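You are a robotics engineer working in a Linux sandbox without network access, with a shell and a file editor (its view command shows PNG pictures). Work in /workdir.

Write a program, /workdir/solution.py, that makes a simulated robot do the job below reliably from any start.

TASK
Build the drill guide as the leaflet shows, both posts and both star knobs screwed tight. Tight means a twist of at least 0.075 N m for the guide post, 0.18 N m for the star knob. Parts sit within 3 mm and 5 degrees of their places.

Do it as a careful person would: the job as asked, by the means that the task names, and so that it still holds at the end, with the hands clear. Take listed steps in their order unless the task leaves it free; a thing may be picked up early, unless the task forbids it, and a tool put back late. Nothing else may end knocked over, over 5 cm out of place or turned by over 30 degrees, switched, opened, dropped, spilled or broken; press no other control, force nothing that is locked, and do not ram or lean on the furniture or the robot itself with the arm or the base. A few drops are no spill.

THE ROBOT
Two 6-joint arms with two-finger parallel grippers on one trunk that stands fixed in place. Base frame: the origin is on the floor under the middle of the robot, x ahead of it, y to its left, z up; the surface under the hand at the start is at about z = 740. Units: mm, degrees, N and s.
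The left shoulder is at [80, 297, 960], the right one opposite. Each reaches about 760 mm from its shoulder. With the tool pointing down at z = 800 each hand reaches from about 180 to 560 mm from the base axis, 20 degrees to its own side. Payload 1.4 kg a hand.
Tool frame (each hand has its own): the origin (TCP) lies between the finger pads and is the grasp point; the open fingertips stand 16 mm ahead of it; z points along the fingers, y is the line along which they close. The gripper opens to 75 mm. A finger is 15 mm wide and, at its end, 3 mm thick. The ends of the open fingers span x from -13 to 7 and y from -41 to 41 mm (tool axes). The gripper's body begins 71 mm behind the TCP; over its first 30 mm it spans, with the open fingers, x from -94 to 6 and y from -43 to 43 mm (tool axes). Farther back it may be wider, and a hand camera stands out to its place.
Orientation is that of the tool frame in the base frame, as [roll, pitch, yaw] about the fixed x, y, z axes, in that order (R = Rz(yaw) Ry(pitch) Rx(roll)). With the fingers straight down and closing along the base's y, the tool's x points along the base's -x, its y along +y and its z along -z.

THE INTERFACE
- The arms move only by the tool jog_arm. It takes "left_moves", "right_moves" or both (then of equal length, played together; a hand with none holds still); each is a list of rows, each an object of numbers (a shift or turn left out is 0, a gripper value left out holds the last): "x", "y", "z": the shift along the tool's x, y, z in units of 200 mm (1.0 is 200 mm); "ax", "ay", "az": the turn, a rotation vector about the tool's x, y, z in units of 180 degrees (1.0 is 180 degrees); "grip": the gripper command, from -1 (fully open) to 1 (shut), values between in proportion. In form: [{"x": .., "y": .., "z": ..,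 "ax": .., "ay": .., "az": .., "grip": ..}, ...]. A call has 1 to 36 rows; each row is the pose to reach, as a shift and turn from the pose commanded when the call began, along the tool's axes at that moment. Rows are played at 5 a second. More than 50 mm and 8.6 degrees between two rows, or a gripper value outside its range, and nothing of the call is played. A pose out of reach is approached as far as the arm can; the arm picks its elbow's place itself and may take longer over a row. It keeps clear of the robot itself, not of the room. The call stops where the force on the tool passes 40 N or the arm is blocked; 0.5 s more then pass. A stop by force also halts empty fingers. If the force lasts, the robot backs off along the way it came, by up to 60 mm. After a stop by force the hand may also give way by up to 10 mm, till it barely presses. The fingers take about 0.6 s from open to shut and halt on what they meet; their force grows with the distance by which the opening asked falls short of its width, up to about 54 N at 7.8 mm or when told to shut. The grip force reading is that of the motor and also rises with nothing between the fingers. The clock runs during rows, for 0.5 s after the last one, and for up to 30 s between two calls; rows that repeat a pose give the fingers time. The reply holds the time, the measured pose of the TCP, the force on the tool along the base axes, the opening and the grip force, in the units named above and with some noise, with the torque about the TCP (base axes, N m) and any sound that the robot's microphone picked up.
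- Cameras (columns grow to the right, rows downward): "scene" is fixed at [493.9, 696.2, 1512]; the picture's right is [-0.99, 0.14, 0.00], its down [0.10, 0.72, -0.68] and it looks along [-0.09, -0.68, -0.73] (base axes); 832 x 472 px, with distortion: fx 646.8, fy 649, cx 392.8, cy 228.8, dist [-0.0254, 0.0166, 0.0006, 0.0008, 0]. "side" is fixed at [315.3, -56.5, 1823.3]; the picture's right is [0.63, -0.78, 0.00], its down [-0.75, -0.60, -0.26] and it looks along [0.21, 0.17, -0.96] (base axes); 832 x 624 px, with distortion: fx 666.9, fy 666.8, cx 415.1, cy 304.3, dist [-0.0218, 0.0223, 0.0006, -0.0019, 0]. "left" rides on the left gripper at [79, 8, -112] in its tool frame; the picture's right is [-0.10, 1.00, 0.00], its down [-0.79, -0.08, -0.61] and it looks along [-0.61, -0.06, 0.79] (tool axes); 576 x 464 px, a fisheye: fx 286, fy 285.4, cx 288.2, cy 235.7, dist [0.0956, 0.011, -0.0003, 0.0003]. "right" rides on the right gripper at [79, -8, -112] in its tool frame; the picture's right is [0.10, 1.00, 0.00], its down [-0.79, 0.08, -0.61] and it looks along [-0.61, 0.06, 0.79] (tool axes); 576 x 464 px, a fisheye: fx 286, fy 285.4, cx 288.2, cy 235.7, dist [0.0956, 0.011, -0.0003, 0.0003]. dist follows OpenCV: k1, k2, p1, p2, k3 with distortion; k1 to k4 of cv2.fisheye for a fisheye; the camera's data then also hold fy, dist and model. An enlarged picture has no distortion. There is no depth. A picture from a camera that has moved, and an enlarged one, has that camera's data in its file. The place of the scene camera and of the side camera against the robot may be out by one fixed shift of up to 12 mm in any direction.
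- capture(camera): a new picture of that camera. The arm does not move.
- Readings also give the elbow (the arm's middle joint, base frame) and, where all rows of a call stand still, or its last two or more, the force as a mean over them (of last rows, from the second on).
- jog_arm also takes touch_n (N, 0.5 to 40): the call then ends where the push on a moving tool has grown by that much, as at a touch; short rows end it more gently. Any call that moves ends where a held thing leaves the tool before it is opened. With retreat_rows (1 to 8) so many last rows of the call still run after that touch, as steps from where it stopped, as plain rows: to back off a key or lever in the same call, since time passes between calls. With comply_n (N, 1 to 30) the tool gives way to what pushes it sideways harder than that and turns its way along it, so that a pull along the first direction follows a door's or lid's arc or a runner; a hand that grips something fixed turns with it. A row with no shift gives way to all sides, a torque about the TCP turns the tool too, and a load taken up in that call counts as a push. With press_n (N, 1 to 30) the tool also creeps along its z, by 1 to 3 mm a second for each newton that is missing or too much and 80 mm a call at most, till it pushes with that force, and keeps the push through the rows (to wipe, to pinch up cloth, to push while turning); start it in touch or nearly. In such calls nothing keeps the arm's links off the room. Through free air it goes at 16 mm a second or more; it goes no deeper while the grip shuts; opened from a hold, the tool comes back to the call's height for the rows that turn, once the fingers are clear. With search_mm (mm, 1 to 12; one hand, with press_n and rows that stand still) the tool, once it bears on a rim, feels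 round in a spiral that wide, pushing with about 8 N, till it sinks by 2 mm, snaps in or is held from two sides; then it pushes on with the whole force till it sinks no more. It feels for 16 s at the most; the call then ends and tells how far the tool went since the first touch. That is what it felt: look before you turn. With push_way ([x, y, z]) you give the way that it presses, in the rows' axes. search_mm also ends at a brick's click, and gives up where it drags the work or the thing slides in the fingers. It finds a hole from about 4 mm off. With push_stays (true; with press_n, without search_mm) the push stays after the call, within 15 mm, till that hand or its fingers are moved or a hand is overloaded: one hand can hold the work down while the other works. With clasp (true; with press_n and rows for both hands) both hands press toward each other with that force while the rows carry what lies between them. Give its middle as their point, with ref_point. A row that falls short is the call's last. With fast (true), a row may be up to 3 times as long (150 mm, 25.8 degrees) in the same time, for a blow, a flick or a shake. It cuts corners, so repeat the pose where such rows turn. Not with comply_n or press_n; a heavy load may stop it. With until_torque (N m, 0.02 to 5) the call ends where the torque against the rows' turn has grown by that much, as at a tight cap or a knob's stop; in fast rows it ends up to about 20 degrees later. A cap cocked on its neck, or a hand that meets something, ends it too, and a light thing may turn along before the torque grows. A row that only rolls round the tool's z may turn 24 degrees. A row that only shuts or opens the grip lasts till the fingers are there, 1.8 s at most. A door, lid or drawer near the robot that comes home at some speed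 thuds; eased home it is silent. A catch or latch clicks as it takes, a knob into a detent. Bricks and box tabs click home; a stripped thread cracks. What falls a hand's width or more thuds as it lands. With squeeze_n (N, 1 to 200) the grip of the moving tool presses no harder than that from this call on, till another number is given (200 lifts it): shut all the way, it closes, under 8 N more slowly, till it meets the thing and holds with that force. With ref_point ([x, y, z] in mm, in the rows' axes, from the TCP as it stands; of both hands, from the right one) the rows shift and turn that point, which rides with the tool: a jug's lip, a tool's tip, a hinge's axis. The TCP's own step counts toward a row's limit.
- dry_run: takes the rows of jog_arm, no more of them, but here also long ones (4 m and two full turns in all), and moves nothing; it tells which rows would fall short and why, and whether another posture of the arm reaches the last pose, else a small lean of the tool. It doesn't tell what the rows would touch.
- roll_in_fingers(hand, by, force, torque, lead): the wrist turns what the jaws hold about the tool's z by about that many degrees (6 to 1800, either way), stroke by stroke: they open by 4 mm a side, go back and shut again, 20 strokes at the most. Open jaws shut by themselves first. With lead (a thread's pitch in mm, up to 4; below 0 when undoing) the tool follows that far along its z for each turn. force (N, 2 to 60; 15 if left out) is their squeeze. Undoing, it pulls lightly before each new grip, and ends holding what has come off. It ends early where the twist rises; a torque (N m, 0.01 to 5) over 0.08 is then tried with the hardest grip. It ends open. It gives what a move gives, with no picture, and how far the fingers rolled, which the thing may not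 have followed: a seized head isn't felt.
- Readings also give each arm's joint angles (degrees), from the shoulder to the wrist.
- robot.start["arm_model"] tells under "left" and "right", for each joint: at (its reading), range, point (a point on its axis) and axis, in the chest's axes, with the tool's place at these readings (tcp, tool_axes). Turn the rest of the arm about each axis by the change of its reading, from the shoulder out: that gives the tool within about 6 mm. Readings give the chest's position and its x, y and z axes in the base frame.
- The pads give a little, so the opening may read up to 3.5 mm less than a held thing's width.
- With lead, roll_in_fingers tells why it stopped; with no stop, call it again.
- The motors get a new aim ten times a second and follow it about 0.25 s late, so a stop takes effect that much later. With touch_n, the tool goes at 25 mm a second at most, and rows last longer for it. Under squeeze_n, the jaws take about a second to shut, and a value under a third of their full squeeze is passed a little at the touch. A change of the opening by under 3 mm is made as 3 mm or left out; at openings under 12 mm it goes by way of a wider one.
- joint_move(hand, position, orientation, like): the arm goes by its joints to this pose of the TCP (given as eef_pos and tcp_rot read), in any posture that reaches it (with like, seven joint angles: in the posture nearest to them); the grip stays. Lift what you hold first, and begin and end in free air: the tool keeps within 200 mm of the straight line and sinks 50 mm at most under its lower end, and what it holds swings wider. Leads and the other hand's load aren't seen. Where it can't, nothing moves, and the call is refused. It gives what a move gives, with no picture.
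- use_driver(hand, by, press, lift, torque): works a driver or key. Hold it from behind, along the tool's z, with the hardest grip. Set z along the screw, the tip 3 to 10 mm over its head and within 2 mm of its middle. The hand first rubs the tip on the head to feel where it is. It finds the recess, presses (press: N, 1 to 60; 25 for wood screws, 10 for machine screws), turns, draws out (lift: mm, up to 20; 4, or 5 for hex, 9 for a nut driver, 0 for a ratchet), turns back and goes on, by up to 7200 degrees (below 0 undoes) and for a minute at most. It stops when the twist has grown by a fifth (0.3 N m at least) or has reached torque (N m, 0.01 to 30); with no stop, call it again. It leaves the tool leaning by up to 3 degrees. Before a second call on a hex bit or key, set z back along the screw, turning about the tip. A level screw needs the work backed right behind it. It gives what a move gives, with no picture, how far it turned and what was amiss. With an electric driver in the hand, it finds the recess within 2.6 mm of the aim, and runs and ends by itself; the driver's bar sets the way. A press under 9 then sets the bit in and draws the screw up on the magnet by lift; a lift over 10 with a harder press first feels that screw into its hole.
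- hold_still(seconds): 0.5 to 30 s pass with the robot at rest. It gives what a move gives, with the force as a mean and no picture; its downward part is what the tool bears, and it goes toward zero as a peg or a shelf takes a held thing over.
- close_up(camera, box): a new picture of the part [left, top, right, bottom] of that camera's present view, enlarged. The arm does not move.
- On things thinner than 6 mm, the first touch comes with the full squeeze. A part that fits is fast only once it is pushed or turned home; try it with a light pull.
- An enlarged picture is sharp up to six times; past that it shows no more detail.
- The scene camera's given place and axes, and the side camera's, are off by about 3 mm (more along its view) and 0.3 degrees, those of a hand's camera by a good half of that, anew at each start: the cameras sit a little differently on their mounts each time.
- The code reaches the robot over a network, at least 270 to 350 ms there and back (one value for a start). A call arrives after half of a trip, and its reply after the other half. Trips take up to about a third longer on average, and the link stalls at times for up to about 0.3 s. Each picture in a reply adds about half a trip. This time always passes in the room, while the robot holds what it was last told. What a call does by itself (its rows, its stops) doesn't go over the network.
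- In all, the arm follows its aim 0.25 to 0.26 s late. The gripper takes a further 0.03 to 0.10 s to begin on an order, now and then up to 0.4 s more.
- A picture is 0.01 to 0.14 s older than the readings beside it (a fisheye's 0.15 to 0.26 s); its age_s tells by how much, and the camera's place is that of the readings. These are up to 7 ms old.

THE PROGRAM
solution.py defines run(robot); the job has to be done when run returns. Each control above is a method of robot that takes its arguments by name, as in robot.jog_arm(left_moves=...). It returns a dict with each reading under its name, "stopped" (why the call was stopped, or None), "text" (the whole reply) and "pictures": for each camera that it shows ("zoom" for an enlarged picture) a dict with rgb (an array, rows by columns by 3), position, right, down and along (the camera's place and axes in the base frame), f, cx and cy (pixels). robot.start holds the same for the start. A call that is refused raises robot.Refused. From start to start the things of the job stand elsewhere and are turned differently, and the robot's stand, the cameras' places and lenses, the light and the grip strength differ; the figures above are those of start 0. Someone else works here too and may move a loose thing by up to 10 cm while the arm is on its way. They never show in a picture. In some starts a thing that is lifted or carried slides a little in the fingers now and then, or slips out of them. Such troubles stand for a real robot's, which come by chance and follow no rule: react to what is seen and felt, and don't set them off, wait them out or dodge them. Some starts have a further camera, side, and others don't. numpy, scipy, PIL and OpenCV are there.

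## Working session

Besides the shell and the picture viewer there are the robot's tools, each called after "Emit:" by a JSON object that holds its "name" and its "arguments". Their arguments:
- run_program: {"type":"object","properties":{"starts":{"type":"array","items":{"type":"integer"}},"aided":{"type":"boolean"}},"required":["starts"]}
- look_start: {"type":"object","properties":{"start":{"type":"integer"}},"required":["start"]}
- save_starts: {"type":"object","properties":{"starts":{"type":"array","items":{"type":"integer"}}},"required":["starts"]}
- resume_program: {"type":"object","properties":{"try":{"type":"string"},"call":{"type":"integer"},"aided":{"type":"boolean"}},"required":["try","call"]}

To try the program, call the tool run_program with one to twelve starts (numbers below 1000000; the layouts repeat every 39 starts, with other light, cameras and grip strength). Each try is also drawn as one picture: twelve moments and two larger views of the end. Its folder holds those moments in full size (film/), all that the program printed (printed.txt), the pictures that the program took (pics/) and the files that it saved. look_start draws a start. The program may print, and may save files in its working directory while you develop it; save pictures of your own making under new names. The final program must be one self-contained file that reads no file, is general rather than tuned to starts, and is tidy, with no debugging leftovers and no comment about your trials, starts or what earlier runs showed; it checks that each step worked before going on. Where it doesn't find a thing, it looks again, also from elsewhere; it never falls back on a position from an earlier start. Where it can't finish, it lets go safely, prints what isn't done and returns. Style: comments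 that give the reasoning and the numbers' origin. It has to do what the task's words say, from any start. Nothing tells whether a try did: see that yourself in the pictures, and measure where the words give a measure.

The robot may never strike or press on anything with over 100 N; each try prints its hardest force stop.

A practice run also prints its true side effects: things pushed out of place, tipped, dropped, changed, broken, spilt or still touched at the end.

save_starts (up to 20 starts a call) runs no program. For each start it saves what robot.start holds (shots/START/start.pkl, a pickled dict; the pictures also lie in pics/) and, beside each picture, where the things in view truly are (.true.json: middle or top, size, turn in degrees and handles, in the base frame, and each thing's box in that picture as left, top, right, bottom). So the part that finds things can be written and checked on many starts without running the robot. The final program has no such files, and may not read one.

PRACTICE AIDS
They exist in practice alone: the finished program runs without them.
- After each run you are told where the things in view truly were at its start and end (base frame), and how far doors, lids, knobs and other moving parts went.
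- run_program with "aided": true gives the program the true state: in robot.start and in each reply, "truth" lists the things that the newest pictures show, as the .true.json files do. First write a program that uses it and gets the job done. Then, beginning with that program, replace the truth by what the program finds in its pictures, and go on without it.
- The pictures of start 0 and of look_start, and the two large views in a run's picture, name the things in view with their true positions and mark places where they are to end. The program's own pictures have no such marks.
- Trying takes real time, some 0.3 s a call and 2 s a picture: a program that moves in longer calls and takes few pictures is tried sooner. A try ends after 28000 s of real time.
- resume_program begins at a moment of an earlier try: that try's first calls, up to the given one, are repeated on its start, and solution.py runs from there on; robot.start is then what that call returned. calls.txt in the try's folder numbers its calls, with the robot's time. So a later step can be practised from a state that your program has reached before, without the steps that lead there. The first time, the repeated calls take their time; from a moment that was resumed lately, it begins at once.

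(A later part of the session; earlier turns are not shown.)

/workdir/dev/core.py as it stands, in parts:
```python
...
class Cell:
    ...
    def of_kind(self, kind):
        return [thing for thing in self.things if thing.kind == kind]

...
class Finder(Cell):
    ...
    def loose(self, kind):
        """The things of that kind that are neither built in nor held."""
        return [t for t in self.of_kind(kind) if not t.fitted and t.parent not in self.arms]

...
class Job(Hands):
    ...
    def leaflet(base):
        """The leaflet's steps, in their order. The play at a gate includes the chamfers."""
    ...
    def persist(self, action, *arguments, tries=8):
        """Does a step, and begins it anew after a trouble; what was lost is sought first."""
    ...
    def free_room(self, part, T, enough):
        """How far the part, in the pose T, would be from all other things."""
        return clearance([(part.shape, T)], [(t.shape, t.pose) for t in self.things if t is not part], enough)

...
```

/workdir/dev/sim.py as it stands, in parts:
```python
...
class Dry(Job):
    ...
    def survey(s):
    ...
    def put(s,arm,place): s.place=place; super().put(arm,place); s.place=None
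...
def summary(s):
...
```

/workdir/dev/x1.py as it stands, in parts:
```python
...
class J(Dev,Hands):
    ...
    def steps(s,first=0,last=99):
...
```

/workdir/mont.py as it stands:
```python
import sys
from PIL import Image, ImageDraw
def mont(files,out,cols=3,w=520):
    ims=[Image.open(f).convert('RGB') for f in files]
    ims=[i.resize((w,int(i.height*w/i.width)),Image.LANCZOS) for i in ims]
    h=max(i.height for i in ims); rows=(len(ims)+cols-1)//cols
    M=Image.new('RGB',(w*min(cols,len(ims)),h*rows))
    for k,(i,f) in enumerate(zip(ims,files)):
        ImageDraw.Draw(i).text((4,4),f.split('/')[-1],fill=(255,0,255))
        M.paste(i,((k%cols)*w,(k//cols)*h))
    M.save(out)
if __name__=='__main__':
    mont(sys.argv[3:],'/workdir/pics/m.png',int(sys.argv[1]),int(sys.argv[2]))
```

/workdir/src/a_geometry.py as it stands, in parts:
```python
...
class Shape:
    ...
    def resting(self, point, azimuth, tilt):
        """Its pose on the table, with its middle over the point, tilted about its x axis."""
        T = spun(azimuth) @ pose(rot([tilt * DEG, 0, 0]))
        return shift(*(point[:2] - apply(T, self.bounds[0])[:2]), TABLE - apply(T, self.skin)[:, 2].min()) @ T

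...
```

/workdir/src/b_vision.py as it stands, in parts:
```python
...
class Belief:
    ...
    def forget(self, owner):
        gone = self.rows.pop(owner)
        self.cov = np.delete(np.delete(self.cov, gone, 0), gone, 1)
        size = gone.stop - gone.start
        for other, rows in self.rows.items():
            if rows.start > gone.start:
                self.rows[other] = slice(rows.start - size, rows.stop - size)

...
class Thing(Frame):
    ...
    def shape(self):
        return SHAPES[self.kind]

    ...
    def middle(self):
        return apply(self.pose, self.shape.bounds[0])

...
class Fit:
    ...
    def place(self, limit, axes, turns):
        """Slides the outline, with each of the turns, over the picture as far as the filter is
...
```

```bash
cd /workdir; cat src/f_job.py
```

```text
# ---------------------------------------------------------------------------------------------
# The job
# ---------------------------------------------------------------------------------------------

POST_TOP = BOSS_TOP - POST_FOOT + POST_LENGTH
SHOULDER = BOSS_TOP - POST_FOOT + POST_SHOULDER
# The pitch in mm, the rise of the twist that ends a stroke in N m, and the squeeze in N. The task
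# asks for 0.075 and 0.18 N m.
THREADS = {"post": (1.5, 0.1, 40), "knob": (1.0, 0.2, 24)}
# Here both hands reach the tops of both posts with the fingers nearly upright.
WORK_SPOT = np.array([360.0, 0.0])


class Job(Hands):
    def __init__(self, robot):
        super().__init__(robot)
        self.steps = []

    @staticmethod
    def leaflet(base):
        """The leaflet's steps, in their order. The play at a gate includes the chamfers."""
        both = (-POST_X, POST_X)
        return ([Place(base, "insert", 0, POCKET_FLOOR, [(16, 1.9)]), Place(base, "bush", 0, 9, [(29, 2.0)])]
                + [Place(base, "post", x, BOSS_TOP - POST_FOOT, [(BOSS_TOP, 1.7)], thread=4.8) for x in both]
                + [Place(base, "seat", x, BOSS_TOP, [(POST_TOP, 4), (SHOULDER, 1.2)]) for x in both]
                + [Place(base, "spring", x, BOSS_TOP + 14, [(POST_TOP, 4), (SHOULDER, 2)]) for x in both]
                + [Place(base, "carriage", 0, 46, [(POST_TOP, 3.5), (SHOULDER, 1.5)], both, under=49),
                   Place(base, "yoke", 0, SHOULDER + 0.7, [(POST_TOP, 0.9)], both)]
                + [Place(base, "knob", x, SHOULDER + 16.7, [(POST_TOP, 1.0)], thread=6.3) for x in both])

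    def persist(self, action, *arguments, tries=8):
        """Does a step, and begins it anew after a trouble; what was lost is sought first."""
        lost = None
        for left in reversed(range(tries)):
            try:
                if lost:
                    self.search(lost.kind, lost.near)
                return action(*arguments)
            except Failed as trouble:
                self.note("FAILED", trouble)  # DBG
                if not left:
                    raise
                print("Trying again:", trouble)
                lost = trouble if isinstance(trouble, Lost) else None

    def free_room(self, part, T, enough):
        """How far the part, in the pose T, would be from all other things."""
        return clearance([(part.shape, T)], [(t.shape, t.pose) for t in self.things if t is not part], enough)

    def draw_base_near(self):
        """Sets the bare base square before the robot, where there is room round it."""
        if not self.of_kind("base"):
            self.search("base", WORK_SPOT)
        base = self.of_kind("base")[0]

        def cost(T):
            askew = np.arcsin(abs(T[0, 0])) / DEG
            return norm(T[:2, 3] - WORK_SPOT) + askew + 3 * (35 - self.free_room(base, T, 35))

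        poses = [base.shape.resting(WORK_SPOT + (x, y), turn, 0) for x in range(-40, 61, 20)
                 for y in range(-60, 61, 20) for turn in (75, 90, 105)]
        T = min((T for T in poses if self.free_room(base, T, 35) > 15), key=cost, default=base.pose)
        self.note("spot", T[:2, 3], heading(T[:, 0]), cost(T), cost(base.pose))  # DBG
        for arm in self.arms:
            if arm.held:
                return self.set_down(arm, T @ spun(180 * (base.pose[:3, 0] @ T[:3, 0] < 0)))
        if cost(T) < cost(base.pose) - 25:
            self.carry(base, [T])

    def rearrange(self, part):
        """Lays a part that can't be built in as it lies somewhere handier, and as upright as may be.
        The table leaves the hand about 85 degrees to swing through, so a part that is upside down
        is laid on its side first."""
        standing = {"post": (), "carriage": (), "spring": (0,), "bush": (0,)}.get(part.kind, (0, 10, 18))
        lying = [tilt for tilt in FALLEN[part.kind] if abs(tilt - 90) < 20 and lean(part.pose) > 45]
        spots = {}
        for arm in self.arms:
            side = np.sign(arm.shoulder[1])
            points = [np.array([x, side * y]) for x in range(280, 481, 40) for y in range(160, 361, 40)]
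            spots[arm] = max(points, key=lambda p: self.free_room(part, part.shape.resting(p, 0, 0), 90)
                             - norm(p - [400, side * 260]) / 5)
        for tilt in (*standing, *lying):
            # A lying part is best taken with its top towards the arm.
            turns = (0,) if tilt == 0 else range(0, 360, 45) if tilt in standing else (60, 90, 120)
            poses = [part.shape.resting(spot, heading(arm.shoulder[:2] - spot) + turn, tilt)
                     for arm, spot in spots.items() for turn in turns]
            if self.carry(part, poses):
                return True
        return False

    def fetch(self, place):
        """Returns the arm that holds a part for the place, picking one up if need be."""
        for arm in self.arms:
            if arm.held:
                return arm
        # A part is laid elsewhere once if the hold on it would be very poor, and again if there is none.
        for least in (-30, -np.inf, None):
            if not self.loose(place.kind):
                self.search(place.kind, place.pose[:3, 3])
            parts = self.loose(place.kind)
            # One that hangs in the work has to be dealt with first.
            parts = [part for part in parts if part.root is place.base] or parts
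            (score, arm, way, _), part = max(
                ((self.plan(part, functools.partial(self.ease_of_putting, part, place), place.turns), part)
                 for part in parts), key=lambda pair: pair[0][0])
            if least is None or score > least or not self.rearrange(part):
                break
        if arm is None:
            raise Lost(part, "can't be brought to its place from where it seems to be")
        self.grasp(arm, part, way)
        return arm

    def build_in(self, place):
        if place.part is None:
            self.put(self.fetch(place), place)
        if place.thread:
            self.screw(place, *THREADS[place.kind])
        place.done = True

    def build(self):
        self.persist(self.survey, tries=2)
        self.persist(self.draw_base_near, tries=5)
        self.steps = self.leaflet(self.of_kind("base")[0])
        for place in self.steps:
            self.note("=====", place.kind)  # DBG
            self.persist(self.build_in, place)

    def clear_away(self):
        """Puts back what a hand still holds, or else sets it down where it is, and takes both hands away."""
        for arm in self.arms:
            with contextlib.suppress(Failed):
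                if arm.held:
                    self.set_down(arm, arm.source)
            with contextlib.suppress(Failed):
                if part := arm.held:
                    self.lower(arm, shift(z=TABLE - arm.pose[2, 3]) @ arm.pose)
                    self.release(arm)
                    part.hand_over(None)
                    self.back_off(arm, part, 50)
            with contextlib.suppress(Failed):
                self.park(arm)


def run(robot):
    job = Job(robot)
    try:
        job.build()
    except Failed as trouble:
        print("Stopped:", trouble)
    job.clear_away()
    undone = [place.kind for place in job.steps if not place.done] if job.steps else ["the whole guide"]
    print("Not done: " + ", ".join(undone) if undone else "The drill guide is built.")
```

```bash
cd /workdir; cat dev/dbg.py dev/x12.py dev/sim.py dev/troubles.json st.sh lv.sh build.sh ed.py; ls runs | tail -12; df -h /workdir | tail -1
```

```text
import sys; sys.path.insert(0,'/workdir/dev')
from core import *
import pickle,time
np.set_printoptions(suppress=True,linewidth=200,precision=2)
KIND={'drill guide base':'base','centre insert':'insert','spring seat':'seat','top yoke':'yoke','chuck carriage':'carriage','star knob':'knob','return spring':'spring','guide post':'post','drill bush':'bush','post rack':'rack','carriage rest':'rest'}
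def overlay(view,things,blockers,path=None,k=2,col=(0,255,0),img=None):
    if img is None:
        g=(view.rgb/255.)**0.7*255
        img=cv2.resize(g.astype(np.uint8),None,fx=k,fy=k,interpolation=cv2.INTER_CUBIC)
    for t in things:
        if t.kind=='rest': continue
        try: px=Fit(view,t,lambda:blockers(t)).outline(spacing=4)[0]
        except Exception as e: continue
        for x,y in px[view.within(px,0)]:
            cv2.circle(img,(int((x+.5)*k),int((y+.5)*k)),1 if k>1 else 0,col,-1)
    if path: cv2.imwrite(path,img[...,::-1])
    return img

import os
class Dev:
    """Mixed into the job in practice runs."""
    _log=None; _n=0; calls=0; clock=0; truth={}; DRAW=True
    def note(s,*a):
        if Dev._log is None: Dev._log=open('log.txt','w')
        print('%3d %5.0f'%(s.calls,s.clock),*[np.round(x,2) if isinstance(x,(float,np.ndarray,list)) and not (isinstance(x,list) and x and not isinstance(x[0],float)) else x for x in a],file=Dev._log,flush=True)
    def call(s,name,**kw):
        r=super().call(name,**kw); s.calls+=1; s.clock=r.get('clock',s.clock)
        if r.get('stopped'): s.note('   STOP',name,r['stopped'][:110])
        for line in r['text'].split('\n'):
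            if name not in('capture','close_up') and not line.startswith(('left','right','chest','clock','stopped')): s.note('   TEXT',line[:150])
        if 'truth' in r:
            s.truth=r['truth']; s.watch_truth()
        s.reply=r
        return r
    _last={}
    def watch_truth(s):
        # logs things that moved or tipped while no hand held their kind
        for kind in set(KIND.values()):
            now=[x for x in s.truth if KIND.get(x['name'])==kind]
            old=Dev._last.setdefault(kind,[])
            held=any(a.held and a.held.kind==kind for a in s.arms)
            for x in now:
                c=np.array(x['centre'])
                near=[o for o in old if norm(np.array(o['centre'])-c)<4 and abs((o.get('tilt') or 0)-(x.get('tilt') or 0))<8]
                if not near:
                    if not held and len(old)>=COUNTS.get(kind,1): s.note('   TRUTH moved',kind,x['centre'],'tilt',x.get('tilt'),'yaw',x['yaw'])
                    old.append(x)
                else: near[0].update(x) if held else None
    def draw(s,view,things,found):
        if not s.DRAW: return
        bl=lambda t:s.blockers(view.arm,t)
        img=overlay(view,found,bl,k=1); img=overlay(view,[t for t in things if t not in found],bl,k=1,col=(255,0,255),img=img)
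        os.makedirs('ov',exist_ok=True); Dev._n+=1; cv2.imwrite('ov/%04d_%s%d.jpg'%(s.calls,view.arm.side[0],Dev._n%10),img[...,::-1],[1,92])
    def tell(s,t):
        c=apply(t.pose,t.shape.bounds[0]); tr=[x for x in s.truth if KIND.get(x['name'])==t.kind]
        x=min(tr,key=lambda x:norm(np.array(x['centre'])-c)) if tr else None
        s.note('  ',t.kind,'believed',c,'foot %.1f lean %.1f'%(t.pose[2,3],lean(t.pose)),*(['true',x['centre'],x['foot_top_z'],x.get('tilt'),x['yaw']] if x else []))
    def true(s,t):
        c=apply(t.pose,t.shape.bounds[0]); tr=[x for x in s.truth if KIND.get(x['name'])==t.kind]
        x=min(tr,key=lambda x:norm(np.array(x['centre'])-c)) if tr else None
        return x and '%s z%d t%s y%d'%([int(v) for v in x['centre'][:2]],x['foot_top_z'][0],x.get('tilt'),x['yaw'])
    def checkpoint(s,tag):
        r,s.robot=s.robot,None; rep,s.reply=getattr(s,'reply',None),None
        pickle.dump(s.__dict__,open('ck_%s.pkl'%tag,'wb')); s.robot=r; s.reply=rep; s.note('CHECKPOINT',tag,'call',s.calls)
    @classmethod
    def restore(cls,robot,run,tag):
        s=cls.__new__(cls); s.__dict__.update(pickle.load(open(f'/workdir/runs/{run}/ck_{tag}.pkl','rb'))); s.robot=robot; return s
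    def from_truth(s):
        for t in s.robot.start['truth']:
            if t['name'] in KIND:
                s.things.append(Thing(s.belief,KIND[t['name']],None,shift(*t['centre'][:2],t['foot_top_z'][0])@spun(t['yaw']),spread(1.5,.1,.05,1*bool(SHAPES[KIND[t['name']]].period)) if KIND[t['name']]!='post' else spread(1,.3,1,0)))
        g=lambda k:[t for t in s.things if t.kind==k]
        if not g('rest'): s.things.append(Thing(s.belief,'rest',None,shift(z=-14)@g('carriage')[0].pose,spread(1,.1,.05,1)))
        for t in g('post')+g('bush'): t.hand_over(g('rack')[0])
        g('carriage')[0].hand_over(g('rest')[0])
"""Whole job; practises recovery by letting parts go on the way, or by spoiling the believed place of a thing."""
from dbg import *
import traceback,resource,json
class J(Dev,Job):
    def setup(s):
        n=os.path.basename(os.getcwd()).split('start')[1]
        s.todo=list(json.load(open('/workdir/dev/troubles.json')).get(n,[])); s.rng=np.random.default_rng(int(n)); s.note('TROUBLES',*s.todo)
    def jog(s,arm,aims,gap=None,**o):
        aims=list(aims)
        if arm.held and len(aims)>3 and 'drop '+arm.held.kind in s.todo:
            s.todo.remove('drop '+arm.held.kind); k=s.rng.integers(1,len(aims)-1)
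            super().jog(arm,aims[:k],gap,**o); part,arm.held=arm.held,None
            s.note('INJECT drop',part.kind,part.middle); lost=Lost(part,'was dropped'); s.forget(part)
            super().jog(arm,aims[k:k+2],75); super().jog(arm,[arm.aim],75,rest=8)
            raise lost
        return super().jog(arm,aims,gap,**o)
    def build_in(s,place):
        for t in list(s.todo):
            w=t.split()
            if w[0]=='shift' and w[2]==place.kind:
                s.todo.remove(t); th=s.of_kind(w[1])[0]; a=s.rng.uniform(0,6.28); d=float(w[3])
                th.local=shift(d*np.cos(a),d*np.sin(a))@th.local@spun(s.rng.uniform(-10,10)); s.note('INJECT',t,th.middle)
        super().build_in(place)
def run(robot):
    s=J(robot); s.truth=robot.start.get('truth',{}); t0=time.time(); s.setup()
    try:
        try: s.build()
        except Failed as e: s.note('GAVE UP',e)
        s.clear_away()
    except Exception: s.note('CRASH',traceback.format_exc())
    s.note('END',sum(p.done for p in s.steps),'real %.0f cpu %.0f rss %d'%(time.time()-t0,time.process_time(),resource.getrusage(0).ru_maxrss/1000))
"""Kinematic dry run of the planning on the saved layouts."""
from dbg import *
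import json,glob,traceback
def truth_of(n):
    out={}
    for f in glob.glob(f'/workdir/shots/{n}/pics/*.true.json'):
        d=json.load(open(f)); d=d if isinstance(d,list) else d.get('things',d)
        for t in d: out[(t['name'],tuple(t['centre']))]=t
    return list(out.values())
class Fake:
    class Refused(Exception): pass
    def __init__(s,n): s.start=pickle.load(open(f'/workdir/shots/{n}/start.pkl','rb'))
class Dry(Job):
    def __init__(s,n,verbose=False):
        super().__init__(Fake(n)); s.n=n; s.log=[]; s.verbose=verbose; s.reply={a.side+k:[0,0,0] for a in s.arms for k in('_gripper_force','_wrist_torque')}; s.turned=0
        for a in s.arms: a.table_tint=0
    def note(s,*a):
        s.log.append(a)
        if s.verbose and a[0] in s.verbose: print(*a)
    def tell(s,t): pass
    def true(s,t): pass
    def survey(s):
        tr=[t for t in truth_of(s.n) if t['name'] in KIND]; g=lambda k:[t for t in tr if KIND[t['name']]==k]
        P=lambda t:shift(*t['centre'][:2],t['foot_top_z'][0])@spun(t['yaw'])
        for k in ('base','insert','seat','spring','carriage','yoke','knob'):
            for t in g(k): s.enter(k,P(t),list(s.things))
        b=np.array(g('bush')[0]['centre'][:2],float); ps=sorted((np.array(t['centre'][:2],float) for t in g('post')),key=lambda p:norm(p-b))
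        s.enter('rack',shift(*ps[0],TABLE)@spun(heading(b-ps[0])),[])
        s.things.append(Thing(s.belief,'rest',None,shift(z=-14)@s.of_kind('carriage')[0].pose,np.zeros(6)))
        for arm,T in list(s.lookouts())[:4]: s.go_looking(arm,T)
    def jog(s,arm,aims,gap=None,pace=1,rest=1,free=True,**o):
        aims=list(aims); stop=None
        if 'until_torque' in o:
            s.turned+=1
            if s.turned%4 in (3,0): aims=aims[:2]; stop='torque'
        if gap is not None: arm.gap=gap if gap else s.width
        for T in aims:
            q=arm.solve(T)
            if q is None: s.note('UNREACHABLE',arm.side,T[:3,3]); continue
            arm.q=q; arm.read=arm.aim=T; arm.swing=arm.swing_for(T); arm.effect=arm.effects(q)
        return stop
    def picture(s,arm,*a,**k): return arm
    def fit(s,view,things,*a,**k):
        for t in things: t.support=t.proof=0.7
        return list(things)
    def scan(s,arm,fallen=None): pass
    def grasp(s,arm,part,way): s.width=GRIPS[part.kind].width; super().grasp(arm,part,way)
    def put(s,arm,place): s.place=place; super().put(arm,place); s.place=None
    place=None
    def lower(s,arm,goal,force=6):
        floor=(s.place.pose[2,3]+s.place.thread if s.place else TABLE+0*goal[2,3])
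        T=goal@arm.held.local; low=T[2,3] if s.place else apply(T,arm.held.shape.skin)[:,2].min()
        s.jog(arm,[shift(z=max(floor-low,0))@goal])
    def screw(s,place,*a):
        s.width=GRIPS[place.kind].width; place.part.local=place.local.copy(); s.turned=0; super().screw(place,*a)
def summary(s):
    out=[]
    for a in s.log:
        if a[0]=='=====': out.append('|'+a[1][:2])
        elif a[0]=='plan': out.append('%s%.0f/%d'%(a[2][0],a[3],a[4][1]))
        elif a[0]=='viewpoint': out.append('v%.0f'%(10*a[1]))
        elif a[0]=='no viewpoint': out.append('NOVIEW')
        elif a[0]=='sweep': out.append('s%s%d/%d'%(a[1][0],a[2],a[4]))
        elif a[0]=='spot': out.append('%d,%d,%d'%(*a[1],a[2]))
        elif a[0]=='travel' and a[-1]<18: out.append('m%d'%a[-1])
        elif a[0] in('FAILED','UNREACHABLE'): out.append('[%s]'%' '.join(map(str,a)))
    return ' '.join(out)
if __name__=='__main__':
    import io
    for n in map(int,sys.argv[1:]):
        t0=time.time(); s=Dry(n); end='ok'
        try:
            with contextlib.redirect_stdout(io.StringIO()): s.build(); s.clear_away()
        except Failed as e: end='GAVE UP'
        except Exception: end=traceback.format_exc()
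        print(n,end,'%.0fs'%(time.time()-t0),summary(s),flush=True)
{"15":["drop seat","drop knob"],"17":["drop insert","drop spring","shift base yoke 60"],"20":["shift rack bush 50","drop post","drop yoke"]}
#!/bin/bash
# st.sh RUN : one line per start
for d in /workdir/runs/$1_start*; do echo -n "${d##*start}: "; awk '/=====/{k=substr($4,1,4)} /CAUGHT|RUBS|STUCK/{printf "%s:%s%s ", k, $3, ($4!="")?"("int($4)")":""} /FAILED|GAVE|CRASH|INJECT|END|no viewpoint/{c=$1; $1=$2=""; gsub(/FAILED|the /,""); gsub(/ +/," "); printf "[%s%s] ", c, substr($0,1,48)} {l=$1} END{print k}' $d/log.txt | cut -c1-${2:-420}; done
#!/bin/bash
# lv.sh RUNDIR from to keep-regex [width]
awk -v a=$2 -v b=$3 '$1>=a && $1<=b' /workdir/runs/$1/log.txt | grep -E "$4" | sed -E 's/np.float64//g; s/ +/ /g; s/\[ /[/g; s/ \]/]/g; s/^ //' | cut -c1-${5:-140}
#!/bin/bash
cd /workdir; cat src/*.py > dev/core.py; python3 -c "import sys; sys.path.insert(0,'dev'); import core"
def sub(path, old, new, count=1):
    s=open('/workdir/src/'+path).read()
    assert old in s, (path, old[:70])
    open('/workdir/src/'+path,'w').write(s.replace(old,new,count))
def between(path,a,b,new):
    s=open('/workdir/src/'+path).read(); i=s.index(a); j=s.index(b,i) if b else len(s)
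    open('/workdir/src/'+path,'w').write(s[:i]+new+s[j:])
029_start4
029_start8
030_start10
030_start11
030_start12
030_start13
030_start15
030_start17
030_start20
030_start28
030_start4
030_start8
/dev/vda        252G  5.4G   76G   7% /
```

```bash
cd /workdir; ./lv.sh 030_start4 0 900 "=====|plan|FAILED|STUCK" 120 | head -50; ./lv.sh 030_start4 0 900 "plan post" 120
```

```text
25 24 plan base left -2.16 (230, 20, None)
53 64 FAILED the base slipped out of the fingers
58 71 plan base left -0.72 (230, 10, None)
83 111 ===== insert
83 111 plan insert left -1.59 (270, 20, None)
87 114 FAILED things have moved round the insert
87 114 plan insert left -3.18 (170, 28, None)
126 165 ===== bush
126 165 plan bush left -13.7 (100, 52, None)
167 221 ===== post
167 221 plan post left -13.07 (90, 52, None)
167 221 plan post left -13.41 (100, 52, None)
196 265 STUCK 14.77
208 279 STUCK 14.04
224 298 STUCK 12.64
243 321 STUCK 13.45
254 334 STUCK 15.12
255 337 FAILED the post would not go in
275 358 STUCK 15.28
276 361 FAILED the post would not go in
289 374 STUCK 13.84
309 398 STUCK 15.3
310 400 FAILED the post would not go in
326 417 STUCK 13.11
346 441 STUCK 13.84
362 460 STUCK 15.05
363 463 FAILED the post would not go in
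442 641 ===== post
442 641 plan post left -13.61 (100, 52, None)
547 866 ===== seat
547 866 plan seat left -0.71 (140, 28, None)
547 866 plan seat left -0.95 (130, 28, None)
590 932 ===== seat
590 932 plan seat left -0.91 (130, 28, None)
633 996 ===== spring
633 996 plan spring left -1.13 (270, 20, None)
633 996 plan spring left -1.1 (290, 28, None)
673 1059 ===== spring
673 1059 plan spring left -1.0 (250, 20, None)
713 1120 ===== carriage
713 1120 plan carriage right -8.67 (270, 44, None)
750 1179 ===== yoke
750 1179 plan yoke right -2.52 (-50, 20, None)
784 1232 ===== knob
784 1232 plan knob right -0.08 (180, 10, None)
784 1232 plan knob right -0.72 (180, 10, None)
167 221 plan post left -13.07 (90, 52, None)
167 221 plan post left -13.41 (100, 52, None)
442 641 plan post left -13.61 (100, 52, None)
```

```bash
cd /workdir; ./lv.sh 030_start4 167 260 "seen|hover|lower|down|checked|STUCK|lifted|viewpoint|step|believed" 130 | head -64; ./lv.sh 030_start4 364 400 "seen|hover|lower|down|checked|STUCK|lifted|viewpoint|released" 130
```

```text
177 237 post believed [693.28 170.31 837.62] foot 747.1 lean 0.4 true [696. 174. 836.] [746. 927.] 0 -16.0
180 242 lifted 11.2 [-0.26 0.35 -3.21] [3.07 -0.61 -4.33 0.06 2.67 0.]
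180 242 post believed [689.74 171.27 873.56] foot 783.2 lean 3.7 true [693. 174. 871.] [780. 962.] 1 -16.0
184 253 viewpoint 0.21 [6.09 -12.88 142.71 24.58 47.47 -58.77]
191 259 seen [-2.96 -0.84 22.31] [-0.25 0.03 0.67] F [0.2 0. 0.4] gap 11.2
192 261 step 6 1.64 5.67
193 263 step 3.8 0.57 2.03
193 263 hover [-0.38 -0.42 16.03] [-0.16 -0.02 0.26] F [-1.6 2.3 -0.1] gap 11.2
194 265 lower 19.43 [3.5 -4.8 -3.1 -1.27 -0.96 -0.1] [-2.02 1.82 4.74]
194 265 down [-0.01 8.09 13.3] [1.42 -0.11 0.17] F [-2.02 1.82 4.74] gap 11.2
196 265 checked [-0.4 0.87 14.77] [-2.67 -0.29 0.36] F [-2.02 1.82 4.74] gap 11.2
196 265 STUCK 14.77
203 273 seen [0.26 1.06 21.24] [0.11 -0.03 -0.22] F [-1.3 -0.1 -1.8] gap 11.2
204 276 step 6 0.76 7.00
205 277 step 3.8 0.76 3.47
205 277 hover [-0.26 0.72 17.47] [0.01 0.08 -0.04] F [-0.1 1.5 0.5] gap 11.2
206 279 lower 20.87 [4.1 -3.7 -6.1 -1.26 -1.14 0.04] [-1.29 1.29 4.23]
206 279 down [-0.53 9.04 11.74] [1.7 0.13 -0.08] F [-1.29 1.29 4.23] gap 11.2
208 279 checked [-0.15 0.86 14.04] [-2.72 -0.02 0.08] F [-1.29 1.29 4.23] gap 11.2
208 279 STUCK 14.04
213 284 seen [-1.28 -0.11 20.25] [-0.19 0.24 0.17] F [0.6 -1.3 -0.6] gap 11.2
214 287 step 6 0.95 6.55
215 288 step 3.8 1.09 3.44
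216 290 step 2.4 1.38 1.96
217 291 step 1.2 1.38 1.86
218 292 step 9 1.05 7.88
219 293 step 6 1.15 7.00
220 294 step 3.8 0.15 3.88
221 296 step 2.4 0.47 2.01
221 296 hover [0.47 0.03 16.01] [-0.22 -0. -0.26] F [-1. 0.1 -0.5] gap 11.2
222 298 lower 19.36 [2.8 -5.5 -4.2 -1.8 -1.25 0.11] [-1.82 1.66 4.77]
222 298 down [0.62 9.51 12.18] [1.94 -0.23 0.04] F [-1.82 1.66 4.77] gap 11.2
224 298 checked [-0.03 3.75 12.64] [-0.56 -0.5 0.29] F [-1.82 1.66 4.77] gap 11.2
224 298 STUCK 12.64
232 307 seen [-2.17 -3.31 21.89] [-1.77 0.32 0.] F [-1.3 0.5 -2.] gap 11.2
233 310 step 6 0.75 5.91
234 311 step 3.8 0.07 4.01
235 312 step 2.4 1.24 2.22
236 314 step 1.2 1.08 0.72
237 315 step 9 0.72 7.57
238 316 step 6 1.47 7.05
239 317 step 3.8 0.76 3.70
240 319 step 2.4 0.83 1.88
240 319 hover [-0.77 -0.32 15.88] [-0.12 0.14 0.11] F [-1.1 0.4 -0.1] gap 11.2
241 321 lower 19.25 [4.5 -4.2 -4.6 -1.59 -1.38 0.05] [-1.73 1.35 4.03]
241 321 down [-0.97 9.2 11.57] [1.97 0.17 0.07] F [-1.73 1.35 4.03] gap 11.2
243 321 checked [0.73 2.08 13.45] [-1.93 0.1 0.1] F [-1.73 1.35 4.03] gap 11.2
243 321 STUCK 13.45
249 328 seen [-0.8 0.49 22.] [-0.66 0.23 0.14] F [1.1 -1.6 -0.7] gap 11.2
250 330 step 6 1.45 6.71
251 332 step 3.8 0.81 2.86
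251 332 hover [-0.79 0.15 16.86] [0.13 0.2 0.06] F [0. 0.2 -0.4] gap 11.2
252 334 lower 19.87 [4.9 -5.1 -3.8 -1.85 -1.89 -0.01] [-1.55 1.42 3.56]
252 334 down [-1.84 11.39 13.43] [2.76 0.43 0.09] F [-1.55 1.42 3.56] gap 11.2
254 334 checked [-2.58 12.1 15.12] [2.81 0.39 0.37] F [-1.55 1.42 3.56] gap 11.2
254 334 STUCK 15.12
259 342 viewpoint 0.31 [17.01 -4.22 143.3 7.92 52.57 -46.9]
367 468 viewpoint 0.43 [12.57 6.4 130.43 23.47 45.31 -67.38]
372 471 seen [-3.03 0.98 24.14] [0.1 0.39 0.36] F [-0.1 0.7 0.2] gap 11.5
376 477 hover [0.01 0.72 16.39] [0.21 -0.02 0.06] F [-0.4 -0.2 -2.1] gap 11.5
377 480 lower 19.07 [1.6 -1. -10.7 -0.71 -0.83 0.3] [-1.77 1.98 3.2]
377 480 down [0.82 4.65 6.06] [1.27 -0.46 0.41] F [-1.77 1.98 3.2] gap 11.5
379 480 checked [0.91 -0.86 6.21] [-1.58 -0.54 0.45] F [-1.77 1.98 3.2] gap 11.5
383 484 released [1.3] [0.25 5.18 0.73] [367, -36] z757 t0 y-12
386 503 viewpoint -0.08 [7.45 36.19 77.52 80.37 44.56 -108.02]
```

```bash
cd /workdir; cp -r src src_v5; cat > dev/mc.py <<'E'
"""Dry run of one step with its part fallen at a random place. mc.py kind tilt n [first]"""
from sim import *
import io
ORDER=['insert','bush','post','post','seat','seat','spring','spring','carriage','yoke','knob','knob']
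def scene(seed,kind,tilt,at=None,verbose=False):
    rng=np.random.default_rng(seed); s=Dry(int(rng.integers(39)),verbose); s.survey()
    base=s.of_kind('base')[0]; base.local=base.shape.resting(WORK_SPOT,90,0); s.steps=s.leaflet(base)
    k=rng.choice([i for i,x in enumerate(ORDER) if x==kind])
    for p in s.steps[:k]:
        t=s.loose(p.kind)[0]; t.put(base,p.local.copy(),np.zeros(6)); t.fitted=True; p.part=t; p.done=True
    part=s.loose(kind)[0]; src=part.middle[:2]
    for t in s.loose(kind)[1:]: s.forget(t)
    while True:
        f=rng.uniform(0,1); p=src*f+WORK_SPOT*(1-f)+rng.normal(0,60,2); yaw=rng.uniform(0,360)
        if at: p,yaw=np.array(at[:2]),at[2]
        T=part.shape.resting(p,yaw,tilt)
        if at or (p[0]>215 and s.free_room(part,T,10)>1): break
    part.put(None,T,np.zeros(6)); s.log=[]
    return s,s.steps[k],p,yaw,s.free_room(part,T,99)
if __name__=='__main__':
    kind,tilt,n=sys.argv[1],float(sys.argv[2]),int(sys.argv[3]); first=int(sys.argv[4]) if len(sys.argv)>4 else 0; ok=0
    for seed in range(first,first+n):
        t0=time.time(); s,place,p,yaw,room=scene(seed,kind,tilt); end='ok'
        s.screw=lambda *a:None
        try:
            with contextlib.redirect_stdout(io.StringIO()): s.persist(s.build_in,place,tries=2)
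        except Failed as e: end='GAVE UP'
        except Exception: end=traceback.format_exc()
        ok+=end=='ok'
        print(seed,'(%d,%d) y%d r%d'%(*p,yaw,room),end,'%.0fs'%(time.time()-t0),summary(s)[:110],flush=True)
    print(kind,tilt,ok,'/',n)
E
cd dev; (timeout 500 python3 mc.py post 90 10 > /tmp/mc_post.txt 2>&1 &); timeout 500 python3 mc.py carriage 90 8; sleep 20; cat /tmp/mc_post.txt
```

```text
0 (523,-11) y10 r17 GAVE UP 6s r-32/72 r-29/-36 l-23/-36 l-25/-42 r-22/-36 [FAILED the carriage can't be brought to its place from where it s
1 (502,-159) y48 r15 GAVE UP 5s r-136/-120 r-135/-120 l-129/138 r-80/-90 r-79/-90 r-79/-90 [FAILED the carriage can't be brought to its place 
2 (567,-71) y98 r16 GAVE UP 2s [FAILED the carriage can't be brought to its place from where it seems to be] [FAILED the carriage is nowhere 
3 (534,-140) y268 r21 GAVE UP 5s l-31/-42 l-29/-42 r-22/-36 r-80/-90 r-79/-90 r-80/-90 l-23/-36 l-25/-42 r-22/-36 [FAILED the carriage can't be
4 (631,-78) y218 r30 GAVE UP 5s l-21/-36 l-24/-42 l-21/-36 l-23/-36 l-25/-42 r-22/-36 [FAILED the carriage can't be brought to its place from 
5 (440,-118) y17 r6 ok 2s r-22/60 v3
6 (481,-116) y305 r3 GAVE UP 5s r-28/-36 r-82/-90 r-81/-90 r-82/-90 l-23/-36 l-25/-42 r-22/-36 [FAILED the carriage can't be brought to its pl
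7 (525,-92) y91 r61 GAVE UP 2s [FAILED the carriage can't be brought to its place from where it seems to be] [FAILED the carriage is nowhere 
carriage 90.0 1 / 8
0 (641,196) y195 r8 GAVE UP 2s [FAILED the post can't be brought to its place from where it seems to be] [FAILED the post is nowhere to be se
1 (422,110) y197 r7 ok 1s l-28/-42 v2
2 (694,85) y38 r17 GAVE UP 2s [FAILED the post can't be brought to its place from where it seems to be] [FAILED the post is nowhere to be se
3 (492,55) y236 r23 ok 2s l-22/-42 NOVIEW
4 (482,278) y348 r24 GAVE UP 2s l-41/-60 l-39/-60 l-52/-72 l-52/-72 l-25/-42 [FAILED the left hand can't get there] l-25/-42 [FAILED the left 
5 (563,184) y19 r2 GAVE UP 2s l-133/-120 l-134/-120 l-22/-42 [FAILED the left hand can't get there] l-22/-42 [FAILED the left hand can't get
6 (495,173) y18 r10 ok 4s l-118/-114 l-117/-114 l-118/-114 l-22/-42 v2
7 (579,311) y286 r16 GAVE UP 2s l-59/-72 l-60/-72 l-59/-72 l-41/-54 [FAILED the left hand can't get there] l-41/-54 l-42/-60 l-50/-72 l-47/-66
8 (421,103) y38 r19 ok 3s l-40/78 l-115/132 r-24/-42 v2
9 (335,110) y257 r6 GAVE UP 1s r-24/60 [FAILED the right hand can't get there] r-24/60 [FAILED the right hand can't get there]
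post 90.0 4 / 10
```

```bash
cd /workdir; ./lv.sh 030_start13 0 900 "plan|FAILED|STOP|believed.*lean (8|9)|at grasp|closed|TRUTH" 150 | sed -n '14,44p'
```

```text
115 168 STOP jog_arm stopped in row 8 (left hand): the held thing left the tool; the commanded pose is now the measured one
115 168 FAILED the post slipped out of the fingers
123 176 post believed [524.18 737.91 746.37] foot 744.2 lean 88.6 true [611. 163. 836.] [746. 927.] 0 -19.0
131 189 post believed [361.2 168.59 747.68] foot 749.5 lean 91.2 true [371. 158. 746.] [738. 754.] 90 -52.0
131 189 plan post left -5.53 (80, 36, None)
131 189 plan post left -21.11 (270, 60, 90)
140 204 at grasp [-0.32 0.45 -2.2 0.02 -0.08 0.01] [7.4 -1.7 -0.2]
141 206 closed 11.5 45.5 [-0.22 -0.16 -0.18]
195 341 TRUTH moved post [365. -107. 843.] tilt 0 yaw 74.0
200 355 STOP jog_arm stopped in row 17 (right hand): the torque grew by the amount asked; the commanded pose is now the measured on
205 364 STOP jog_arm stopped in row 3 (right hand): the torque grew by the amount asked; the commanded pose is now the measured one
218 385 plan post left -21.11 (270, 60, 90)
222 397 FAILED the post is no longer where it was
227 410 plan post left -21.1 (270, 60, 90)
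236 428 STOP jog_arm stopped in row 2 (left hand): the force on the tool passed its limit at 43 N (the readings are from after the 
236 428 FAILED the left hand met something
236 428 plan post left -21.1 (270, 60, 90)
245 438 STOP jog_arm stopped in row 2 (left hand): the force on the tool passed its limit at 44 N (the readings are from after the 
245 438 FAILED the left hand met something
245 438 plan post left -21.1 (270, 60, 90)
253 448 STOP jog_arm stopped in row 2 (left hand): the force on the tool passed its limit at 45 N (the readings are from after the 
253 448 FAILED the left hand met something
253 448 plan post left -21.13 (270, 60, 90)
259 454 STOP jog_arm stopped in row 3 (left hand): the force on the tool passed its limit at 40 N (the readings are from after the 
259 454 FAILED the left hand met something
259 454 plan post left -21.12 (270, 60, 90)
267 464 STOP jog_arm stopped in row 2 (left hand): the force on the tool passed its limit at 44 N (the readings are from after the 
267 464 FAILED the left hand met something
267 464 plan post left -21.12 (270, 60, 90)
273 471 STOP jog_arm stopped in row 3 (left hand): the force on the tool passed its limit at 40 N (the readings are from after the 
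273 471 FAILED the left hand met something
```

```bash
cd /workdir; ./lv.sh 030_start13 227 245 "fit left post|STOP|believed|travel|TEXT" 170 | head -24; ls runs/030_start13/ov | awk -F_ '$1>=231 && $1<=236'; sed -n '233,237p' runs/030_start13/calls.txt | cut -c1-260
```

```text
227 410 travel right 1 9 [330. -400. 1030.] 18
228 414 travel left 1 13 [339.72 149.2 795.12] 18
230 420 fit left post sup 0.47 n 77 sur 0.4 col 1.00 True
230 420 fit left post sup 0.86 n 22 sur 0.3 col 1.00 True
231 420 fit left post sup 0.50 n 102 sur 0.8 col 1.00 True
233 423 fit left post sup 0.61 n 85 sur 2.7 col 1.00 True
236 428 STOP jog_arm stopped in row 2 (left hand): the force on the tool passed its limit at 43 N (the readings are from after the 
236 428 TEXT stops so far: 1, the hardest at 43 N
236 428 travel left 1 2 [338.74 148.34 795.06] 18
237 430 TEXT stops so far: 1, the hardest at 43 N
238 430 fit left post sup 0.51 n 79 sur 0.3 col 1.00 True
238 430 fit left post sup 0.84 n 20 sur 0.0 col 1.00 True
239 430 fit left post sup 0.49 n 102 sur 0.6 col 1.00 True
240 433 TEXT stops so far: 1, the hardest at 43 N
241 433 fit left post sup 0.63 n 87 sur 2.5 col 1.00 True
242 435 TEXT stops so far: 1, the hardest at 43 N
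243 436 TEXT stops so far: 1, the hardest at 43 N
244 437 TEXT stops so far: 1, the hardest at 43 N
245 438 STOP jog_arm stopped in row 2 (left hand): the force on the tool passed its limit at 44 N (the readings are from after the 
245 438 TEXT stops so far: 2, the hardest at 44 N
245 438 travel left 1 2 [338.25 148.16 795.08] 18
0231_l6.jpg
0233_l7.jpg
233 423.5 s close_up
234 425.3 s jog_arm
235 426.5 s jog_arm
236 427.8 s jog_arm
237 429.6 s jog_arm
```

```bash
cd /workdir; ./lv.sh 030_start15 255 274 "released|sweep|travel|viewpoint|fit right|STOP|FAILED|TRUTH|stroke" 150 | head -30; sed -n '262,268p' runs/030_start15/calls.txt | tr '\n' ';'; ls runs/030_start15/ov | awk -F_ '$1>=262 && $1<=270' | tr '\n' ' '
```

```text
258 410 fit right base sup 0.79 n 374 sur 2.2 col 0.89 True
258 410 fit right insert sup 0.78 n 65 sur 0.8 col 0.90 True
258 410 fit right post sup 0.69 n 103 sur 1.7 col 1.00 True
262 415 fit right base sup 0.77 n 317 sur 1.1 col 0.92 True
262 415 fit right insert sup 0.80 n 112 sur 1.5 col 0.93 True
262 415 fit right post sup 0.67 n 252 sur 0.8 col 1.00 True
262 415 fit right post sup 0.67 n 252 sur 0.8 col 1.00 True
262 415 released [1.39] [0.23 4.9 0.08] [364, 58] z757 t0 y-9
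262 415 sweep right 10 130 160
262 415 travel left 2 13 [330. 400. 1030.] 18
263 420 travel right 2 18 [365.84 54.78 920.72] 18
264 427 travel left 1 13 [334.75 240.56 852.44] 18
265 434 viewpoint -0.22 [-10.89 14.28 129.04 43.9 34.26 -100.92]
266 434 fit right base sup 0.59 n 453 sur 3.8 col 0.95 True
266 434 fit right post sup 0.59 n 272 sur 1.1 col 1.00 True
267 435 STOP jog_arm stopped in row 2 (right hand): the force on the tool passed its limit at 52 N (the readings are from after the
267 435 FAILED the right hand met something
267 435 sweep right 10 130 160
267 435 travel left 1 13 [330. 400. 1030.] 18
268 442 travel right 2 15 [365.5 54.48 920.56] 18
269 449 travel left 1 13 [334.41 240.26 852.43] 18
270 455 viewpoint -0.09 [-10.87 14.19 129.11 43.84 34.22 -100.83]
271 455 fit right base sup 0.43 n 420 sur 4.0 col 0.96 True
271 455 fit right post sup 0.45 n 275 sur 2.2 col 1.00 True
262 415.6 s close_up;263 420.5 s jog_arm;264 427.0 s jog_arm;265 433.6 s jog_arm;266 433.9 s close_up;267 435.3 s jog_arm;268 441.7 s jog_arm;0262_l1.jpg 0262_l3.jpg 0262_l9.jpg 0262_r0.jpg 0262_r2.jpg 0262_r4.jpg 0266_r5.jpg 
```

```bash
cd /workdir; ls runs/030_start15/ov | awk -F_ '$1>=266 && $1<=274' | tr '\n' ' '; python3 mont.py 3 500 runs/030_start15/ov/0266_r5.jpg runs/030_start15/ov/0271_r*.jpg $(ls runs/030_start15/ov/027[2-9]_r*.jpg | head -1); ./lv.sh 030_start15 271 285 "fit right|stroke" 150 | head -8
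```

```text
0266_r5.jpg 0271_r6.jpg 271 455 fit right base sup 0.43 n 420 sur 4.0 col 0.96 True
271 455 fit right post sup 0.45 n 275 sur 2.2 col 1.00 True
275 466 stroke 40 159 False 0.06 dz -3.1 gap 11.2 left 4.73 [364, 58] z756 t0 y-165 [365, -2] z740 t0 y-89
277 472 fit right base sup 0.57 n 312 sur 2.1 col 0.96 True
277 472 fit right post sup 0.60 n 231 sur 0.7 col 1.00 True
280 482 stroke 40 159 False 0.07 dz -2.7 gap 11.2 left 4.02 [364, 58] z755 t0 y34 [365, -2] z740 t0 y-89
282 487 fit right base sup 0.57 n 309 sur 2.1 col 0.95 True
282 487 fit right post sup 0.65 n 232 sur 1.9 col 1.00 True
```

View /workdir/pics/m.png

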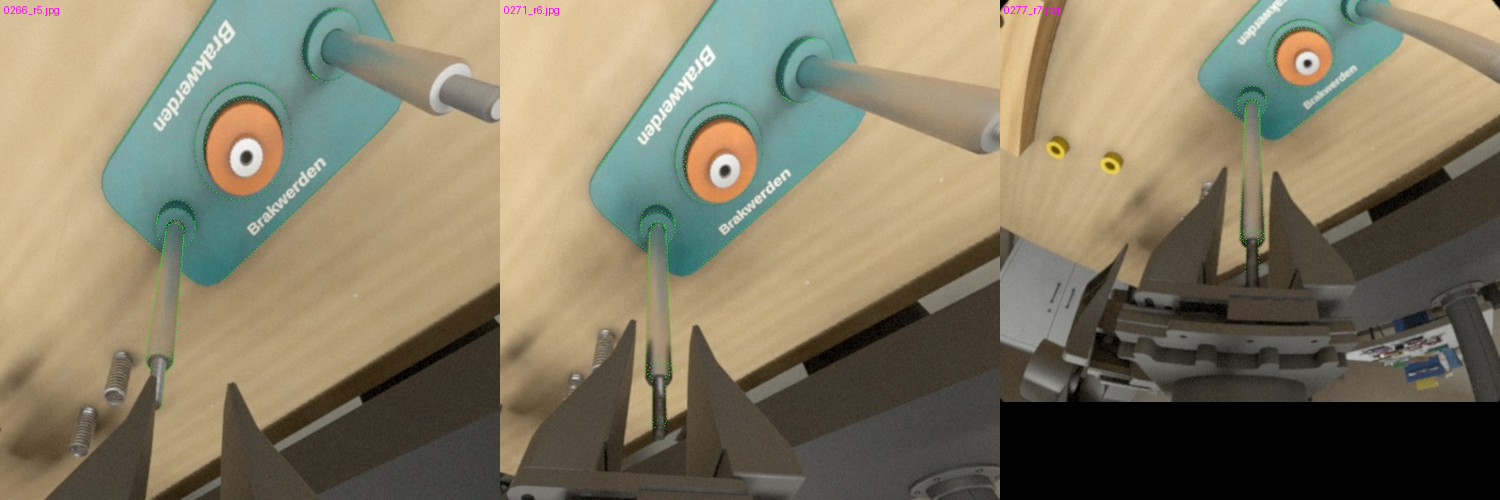

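```bash
cd /workdir; ./lv.sh 030_start17 50 130 "INJECT|FAILED|plan|TRUTH|believed|fit .* base|DOUBT|released" 125 | head -70
```

```text
51 51 fit right base sup 0.69 n 794 sur 1.1 col 0.94 True
57 58 base believed [452.32 -10.47 752.95] foot 739.9 lean 0.0 true [413. -12. 753.] [740. 766.] 0 -99.0
60 62 fit right base sup 0.65 n 704 sur 1.0 col 0.93 True
60 62 base believed [452.18 -9.24 793.63] foot 780.6 lean 0.6 true [411. -10. 793.] [779. 807.] 1 -99.0
62 64 fit right base sup 0.67 n 705 sur 0.1 col 0.93 True
68 74 fit right base sup 0.69 n 773 sur 0.9 col 0.94 True
68 74 base believed [359.93 1.54 753.] foot 740.0 lean 0.0 true [319. -1. 753.] [740. 766.] 0 -89.0
68 74 plan insert left -3.64 (130, 28, None)
89 103 insert believed [595.61 18.73 752.13] foot 740.1 lean 0.0 true [556. 14. 752.] [740. 764.] 0 -74.0
92 107 insert believed [595.35 17.51 799.08] foot 787.1 lean 1.4 true [556. 12. 799.] [787. 811.] 0 -74.0
93 109 INJECT drop insert [457.1 -15.45 799.59]
94 111 TRUTH moved insert [416. -12. 752.] tilt 0 yaw -93.0
95 113 FAILED the insert was dropped
98 120 fit right base sup 0.64 n 283 sur 1.3 col 0.90 True
99 120 insert believed [454.2 -7.73 753.57] foot 741.6 lean 1.1 true [416. -12. 752.] [740. 764.] 0 -93.0
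100 120 knob believed [482.74 -398.91 749.91] foot 740.0 lean 0.0 true [444. -400. 750.] [740. 760.] 0 18.0
102 120 spring believed [583.57 138.05 767.5] foot 740.0 lean 0.0 true [544. 133. 767.] [740. 795.] 0 -74.0
102 120 plan insert right -0.8 (160, 10, None)
103 128 TRUTH moved insert [455. -57. 752.] tilt 0 yaw -93.0
104 128 TRUTH moved insert [478. -85. 752.] tilt 0 yaw -93.0
104 128 fit right base sup 0.69 n 371 sur 1.4 col 0.90 True
106 128 FAILED the insert is no longer where it was
108 133 fit right base sup 0.63 n 291 sur 0.8 col 0.90 True
109 133 insert believed [516.45 -83.06 752.01] foot 740.0 lean 0.0 true [478. -85. 752.] [740. 764.] 0 -93.0
109 133 plan insert right -0.76 (180, 10, None)
111 139 fit right base sup 0.91 n 49 sur 0.9 col 0.91 True
125 155 insert believed [516. -83.15 752.06] foot 740.1 lean 0.0 true [478. -85. 752.] [740. 764.] 0 -93.0
128 159 insert believed [515.65 -80.62 796.] foot 784.0 lean 0.9 true [478. -82. 795.] [783. 808.] 0 -93.0
```

```bash
cd /workdir; ./lv.sh 030_start17 0 56 "believed|finger|fit .* base|travel" 118 | cut -d' ' -f1,3- | head -48; for n in 4 8 10 11 12 13 15 20 28; do echo -n "$n: "; grep "base believed" runs/030_start$n/log.txt | sed -E 's/ +/ /g; s/\[ /[/g' | awk '{gsub(/[\[\]]/,""); printf "(%d,%d) ", $5-$13, $6-$14} END{print ""}'; done
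```

```text
0 travel right 1 9 [360. -215. 1030.] 18
2 finger 0.92 0.84 [-0.29 -0.87 0.17 0.04 0.01 0.05]
2 finger 0.91 1.01 [0.22 -1.12 -0.64 0.07 0.03 0.04]
4 fit right base sup 0.76 n 778 sur 0.9 col 0.94 True
4 fit right base sup 0.76 n 778 sur 0.9 col 0.94 True
4 base believed [431.46 -15.19 753.] foot 740.0 lean 0.0 true [413. -12. 753.] [740. 766.] 0 -99.0
5 carriage believed [564.43 -258.65 805.99] foot 754.0 lean 0.0 true [559. -245. 806.] [754. 858.] 0 -90.0
6 yoke believed [443.19 -207.2 748.03] foot 740.0 lean 0.0 true [433. -201. 748.] [740. 756.] 0 -71.0
8 insert believed [577.2 0.5 752.01] foot 740.0 lean 0.0 true [556. 14. 752.] [740. 764.] 0 -74.0
9 seat believed [481.04 213.27 747.] foot 740.0 lean 0.0 true [449. 220. 747.] [740. 754.] 0 -106.0
10 seat believed [584.85 169.49 747.] foot 740.0 lean 0.0 true [556. 183. 747.] [740. 754.] 0 -57.0
11 rack believed [694.25 167.73 756.99] foot 740.0 lean 0.0
11 post believed [695.5 168.85 836.51] foot 746.0 lean 1.0 true [660. 189. 836.] [746. 927.] 0 7.0
11 post believed [692.04 233.85 836.49] foot 746.0 lean 1.1 true [652. 253. 836.] [746. 927.] 0 7.0
11 bush believed [697.79 107.61 770.11] foot 754.1 lean 0.0 true [667. 129. 770.] [754. 786.] 0 -83.0
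13 knob believed [314.04 -354.62 749.92] foot 740.0 lean 0.0 true [313. -355. 750.] [740. 760.] 0 3.0
14 knob believed [443.92 -406.79 749.92] foot 740.0 lean 0.0 true [444. -400. 750.] [740. 760.] 0 18.0
15 spring believed [351.22 241.98 767.49] foot 740.0 lean 0.0 true [317. 238. 767.] [740. 795.] 0 -107.0
17 spring believed [573.17 122.94 767.5] foot 740.0 lean 0.0 true [544. 133. 767.] [740. 795.] 0 -74.0
17 travel left 1 3 [360. 215. 1030.] 18
19 finger 0.96 1.27 [1.73 -0.06 -0.53 -0.02 0.13 -0.01]
19 finger 0.97 0.82 [2.43 -0.28 -1.66 0.01 0.11 -0.01]
20 fit left base sup 0.55 n 257 sur 1.4 col 0.91 True
21 carriage believed [600.55 -234.14 806.03] foot 754.0 lean 0.0 true [559. -245. 806.] [754. 858.] 0 -90.0
22 yoke believed [473.57 -192.03 748.04] foot 740.0 lean 0.0 true [433. -201. 748.] [740. 756.] 0 -71.0
23 seat believed [597.87 194.7 747.] foot 740.0 lean 0.0 true [556. 183. 747.] [740. 754.] 0 -57.0
24 spring believed [352.75 249.82 767.49] foot 740.0 lean 0.0 true [317. 238. 767.] [740. 795.] 0 -107.0
24 travel right 1 3 [450. -200. 1030.] 18
26 fit right base sup 0.66 n 262 sur 2.0 col 0.93 True
27 carriage believed [592.98 -237.33 805.96] foot 754.0 lean 0.0 true [559. -245. 806.] [754. 858.] 0 -90.0
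28 yoke believed [469. -192.84 748.04] foot 740.0 lean 0.0 true [433. -201. 748.] [740. 756.] 0 -71.0
28 travel left 1 3 [450. 200. 1030.] 18
30 fit left base sup 0.63 n 264 sur 2.4 col 0.92 True
32 carriage believed [601.43 -237.76 805.99] foot 754.0 lean 0.0 true [559. -245. 806.] [754. 858.] 0 -90.0
33 seat believed [491.07 225.87 746.99] foot 740.0 lean 0.0 true [449. 220. 747.] [740. 754.] 0 -106.0
33 travel left 1 7 [330. 400. 1030.] 18
34 travel right 1 7 [454.06 -8.09 816.92] 18
36 fit right base sup 0.63 n 604 sur 2.2 col 0.92 True
37 fit right base sup 0.63 n 772 sur 1.5 col 0.93 True
44 fit right base sup 0.68 n 830 sur 1.5 col 0.93 True
51 fit right base sup 0.69 n 794 sur 1.1 col 0.94 True
4: (-14,6) (-4,-5) (-2,-6) (-3,-2) (-4,-4) (-3,-4) (-6,-3) 
8: (-9,0) (-3,0) (-2,0) (-2,0) 
10: (-2,5) (9,-4) (9,-3) (8,-1) 
11: (0,-1) (6,-4) (7,-4) (6,-3) 
12: (-1,5) (5,11) (5,11) (3,9) 
13: (-4,3) (-5,7) (-4,8) (-4,7) 
15: (0,0) (-5,2) (-3,3) (-4,1) 
20: (9,-3) (9,-2) (9,0) (9,-2) 
28: (8,-3) (3,4) (4,5) (2,6) 
```

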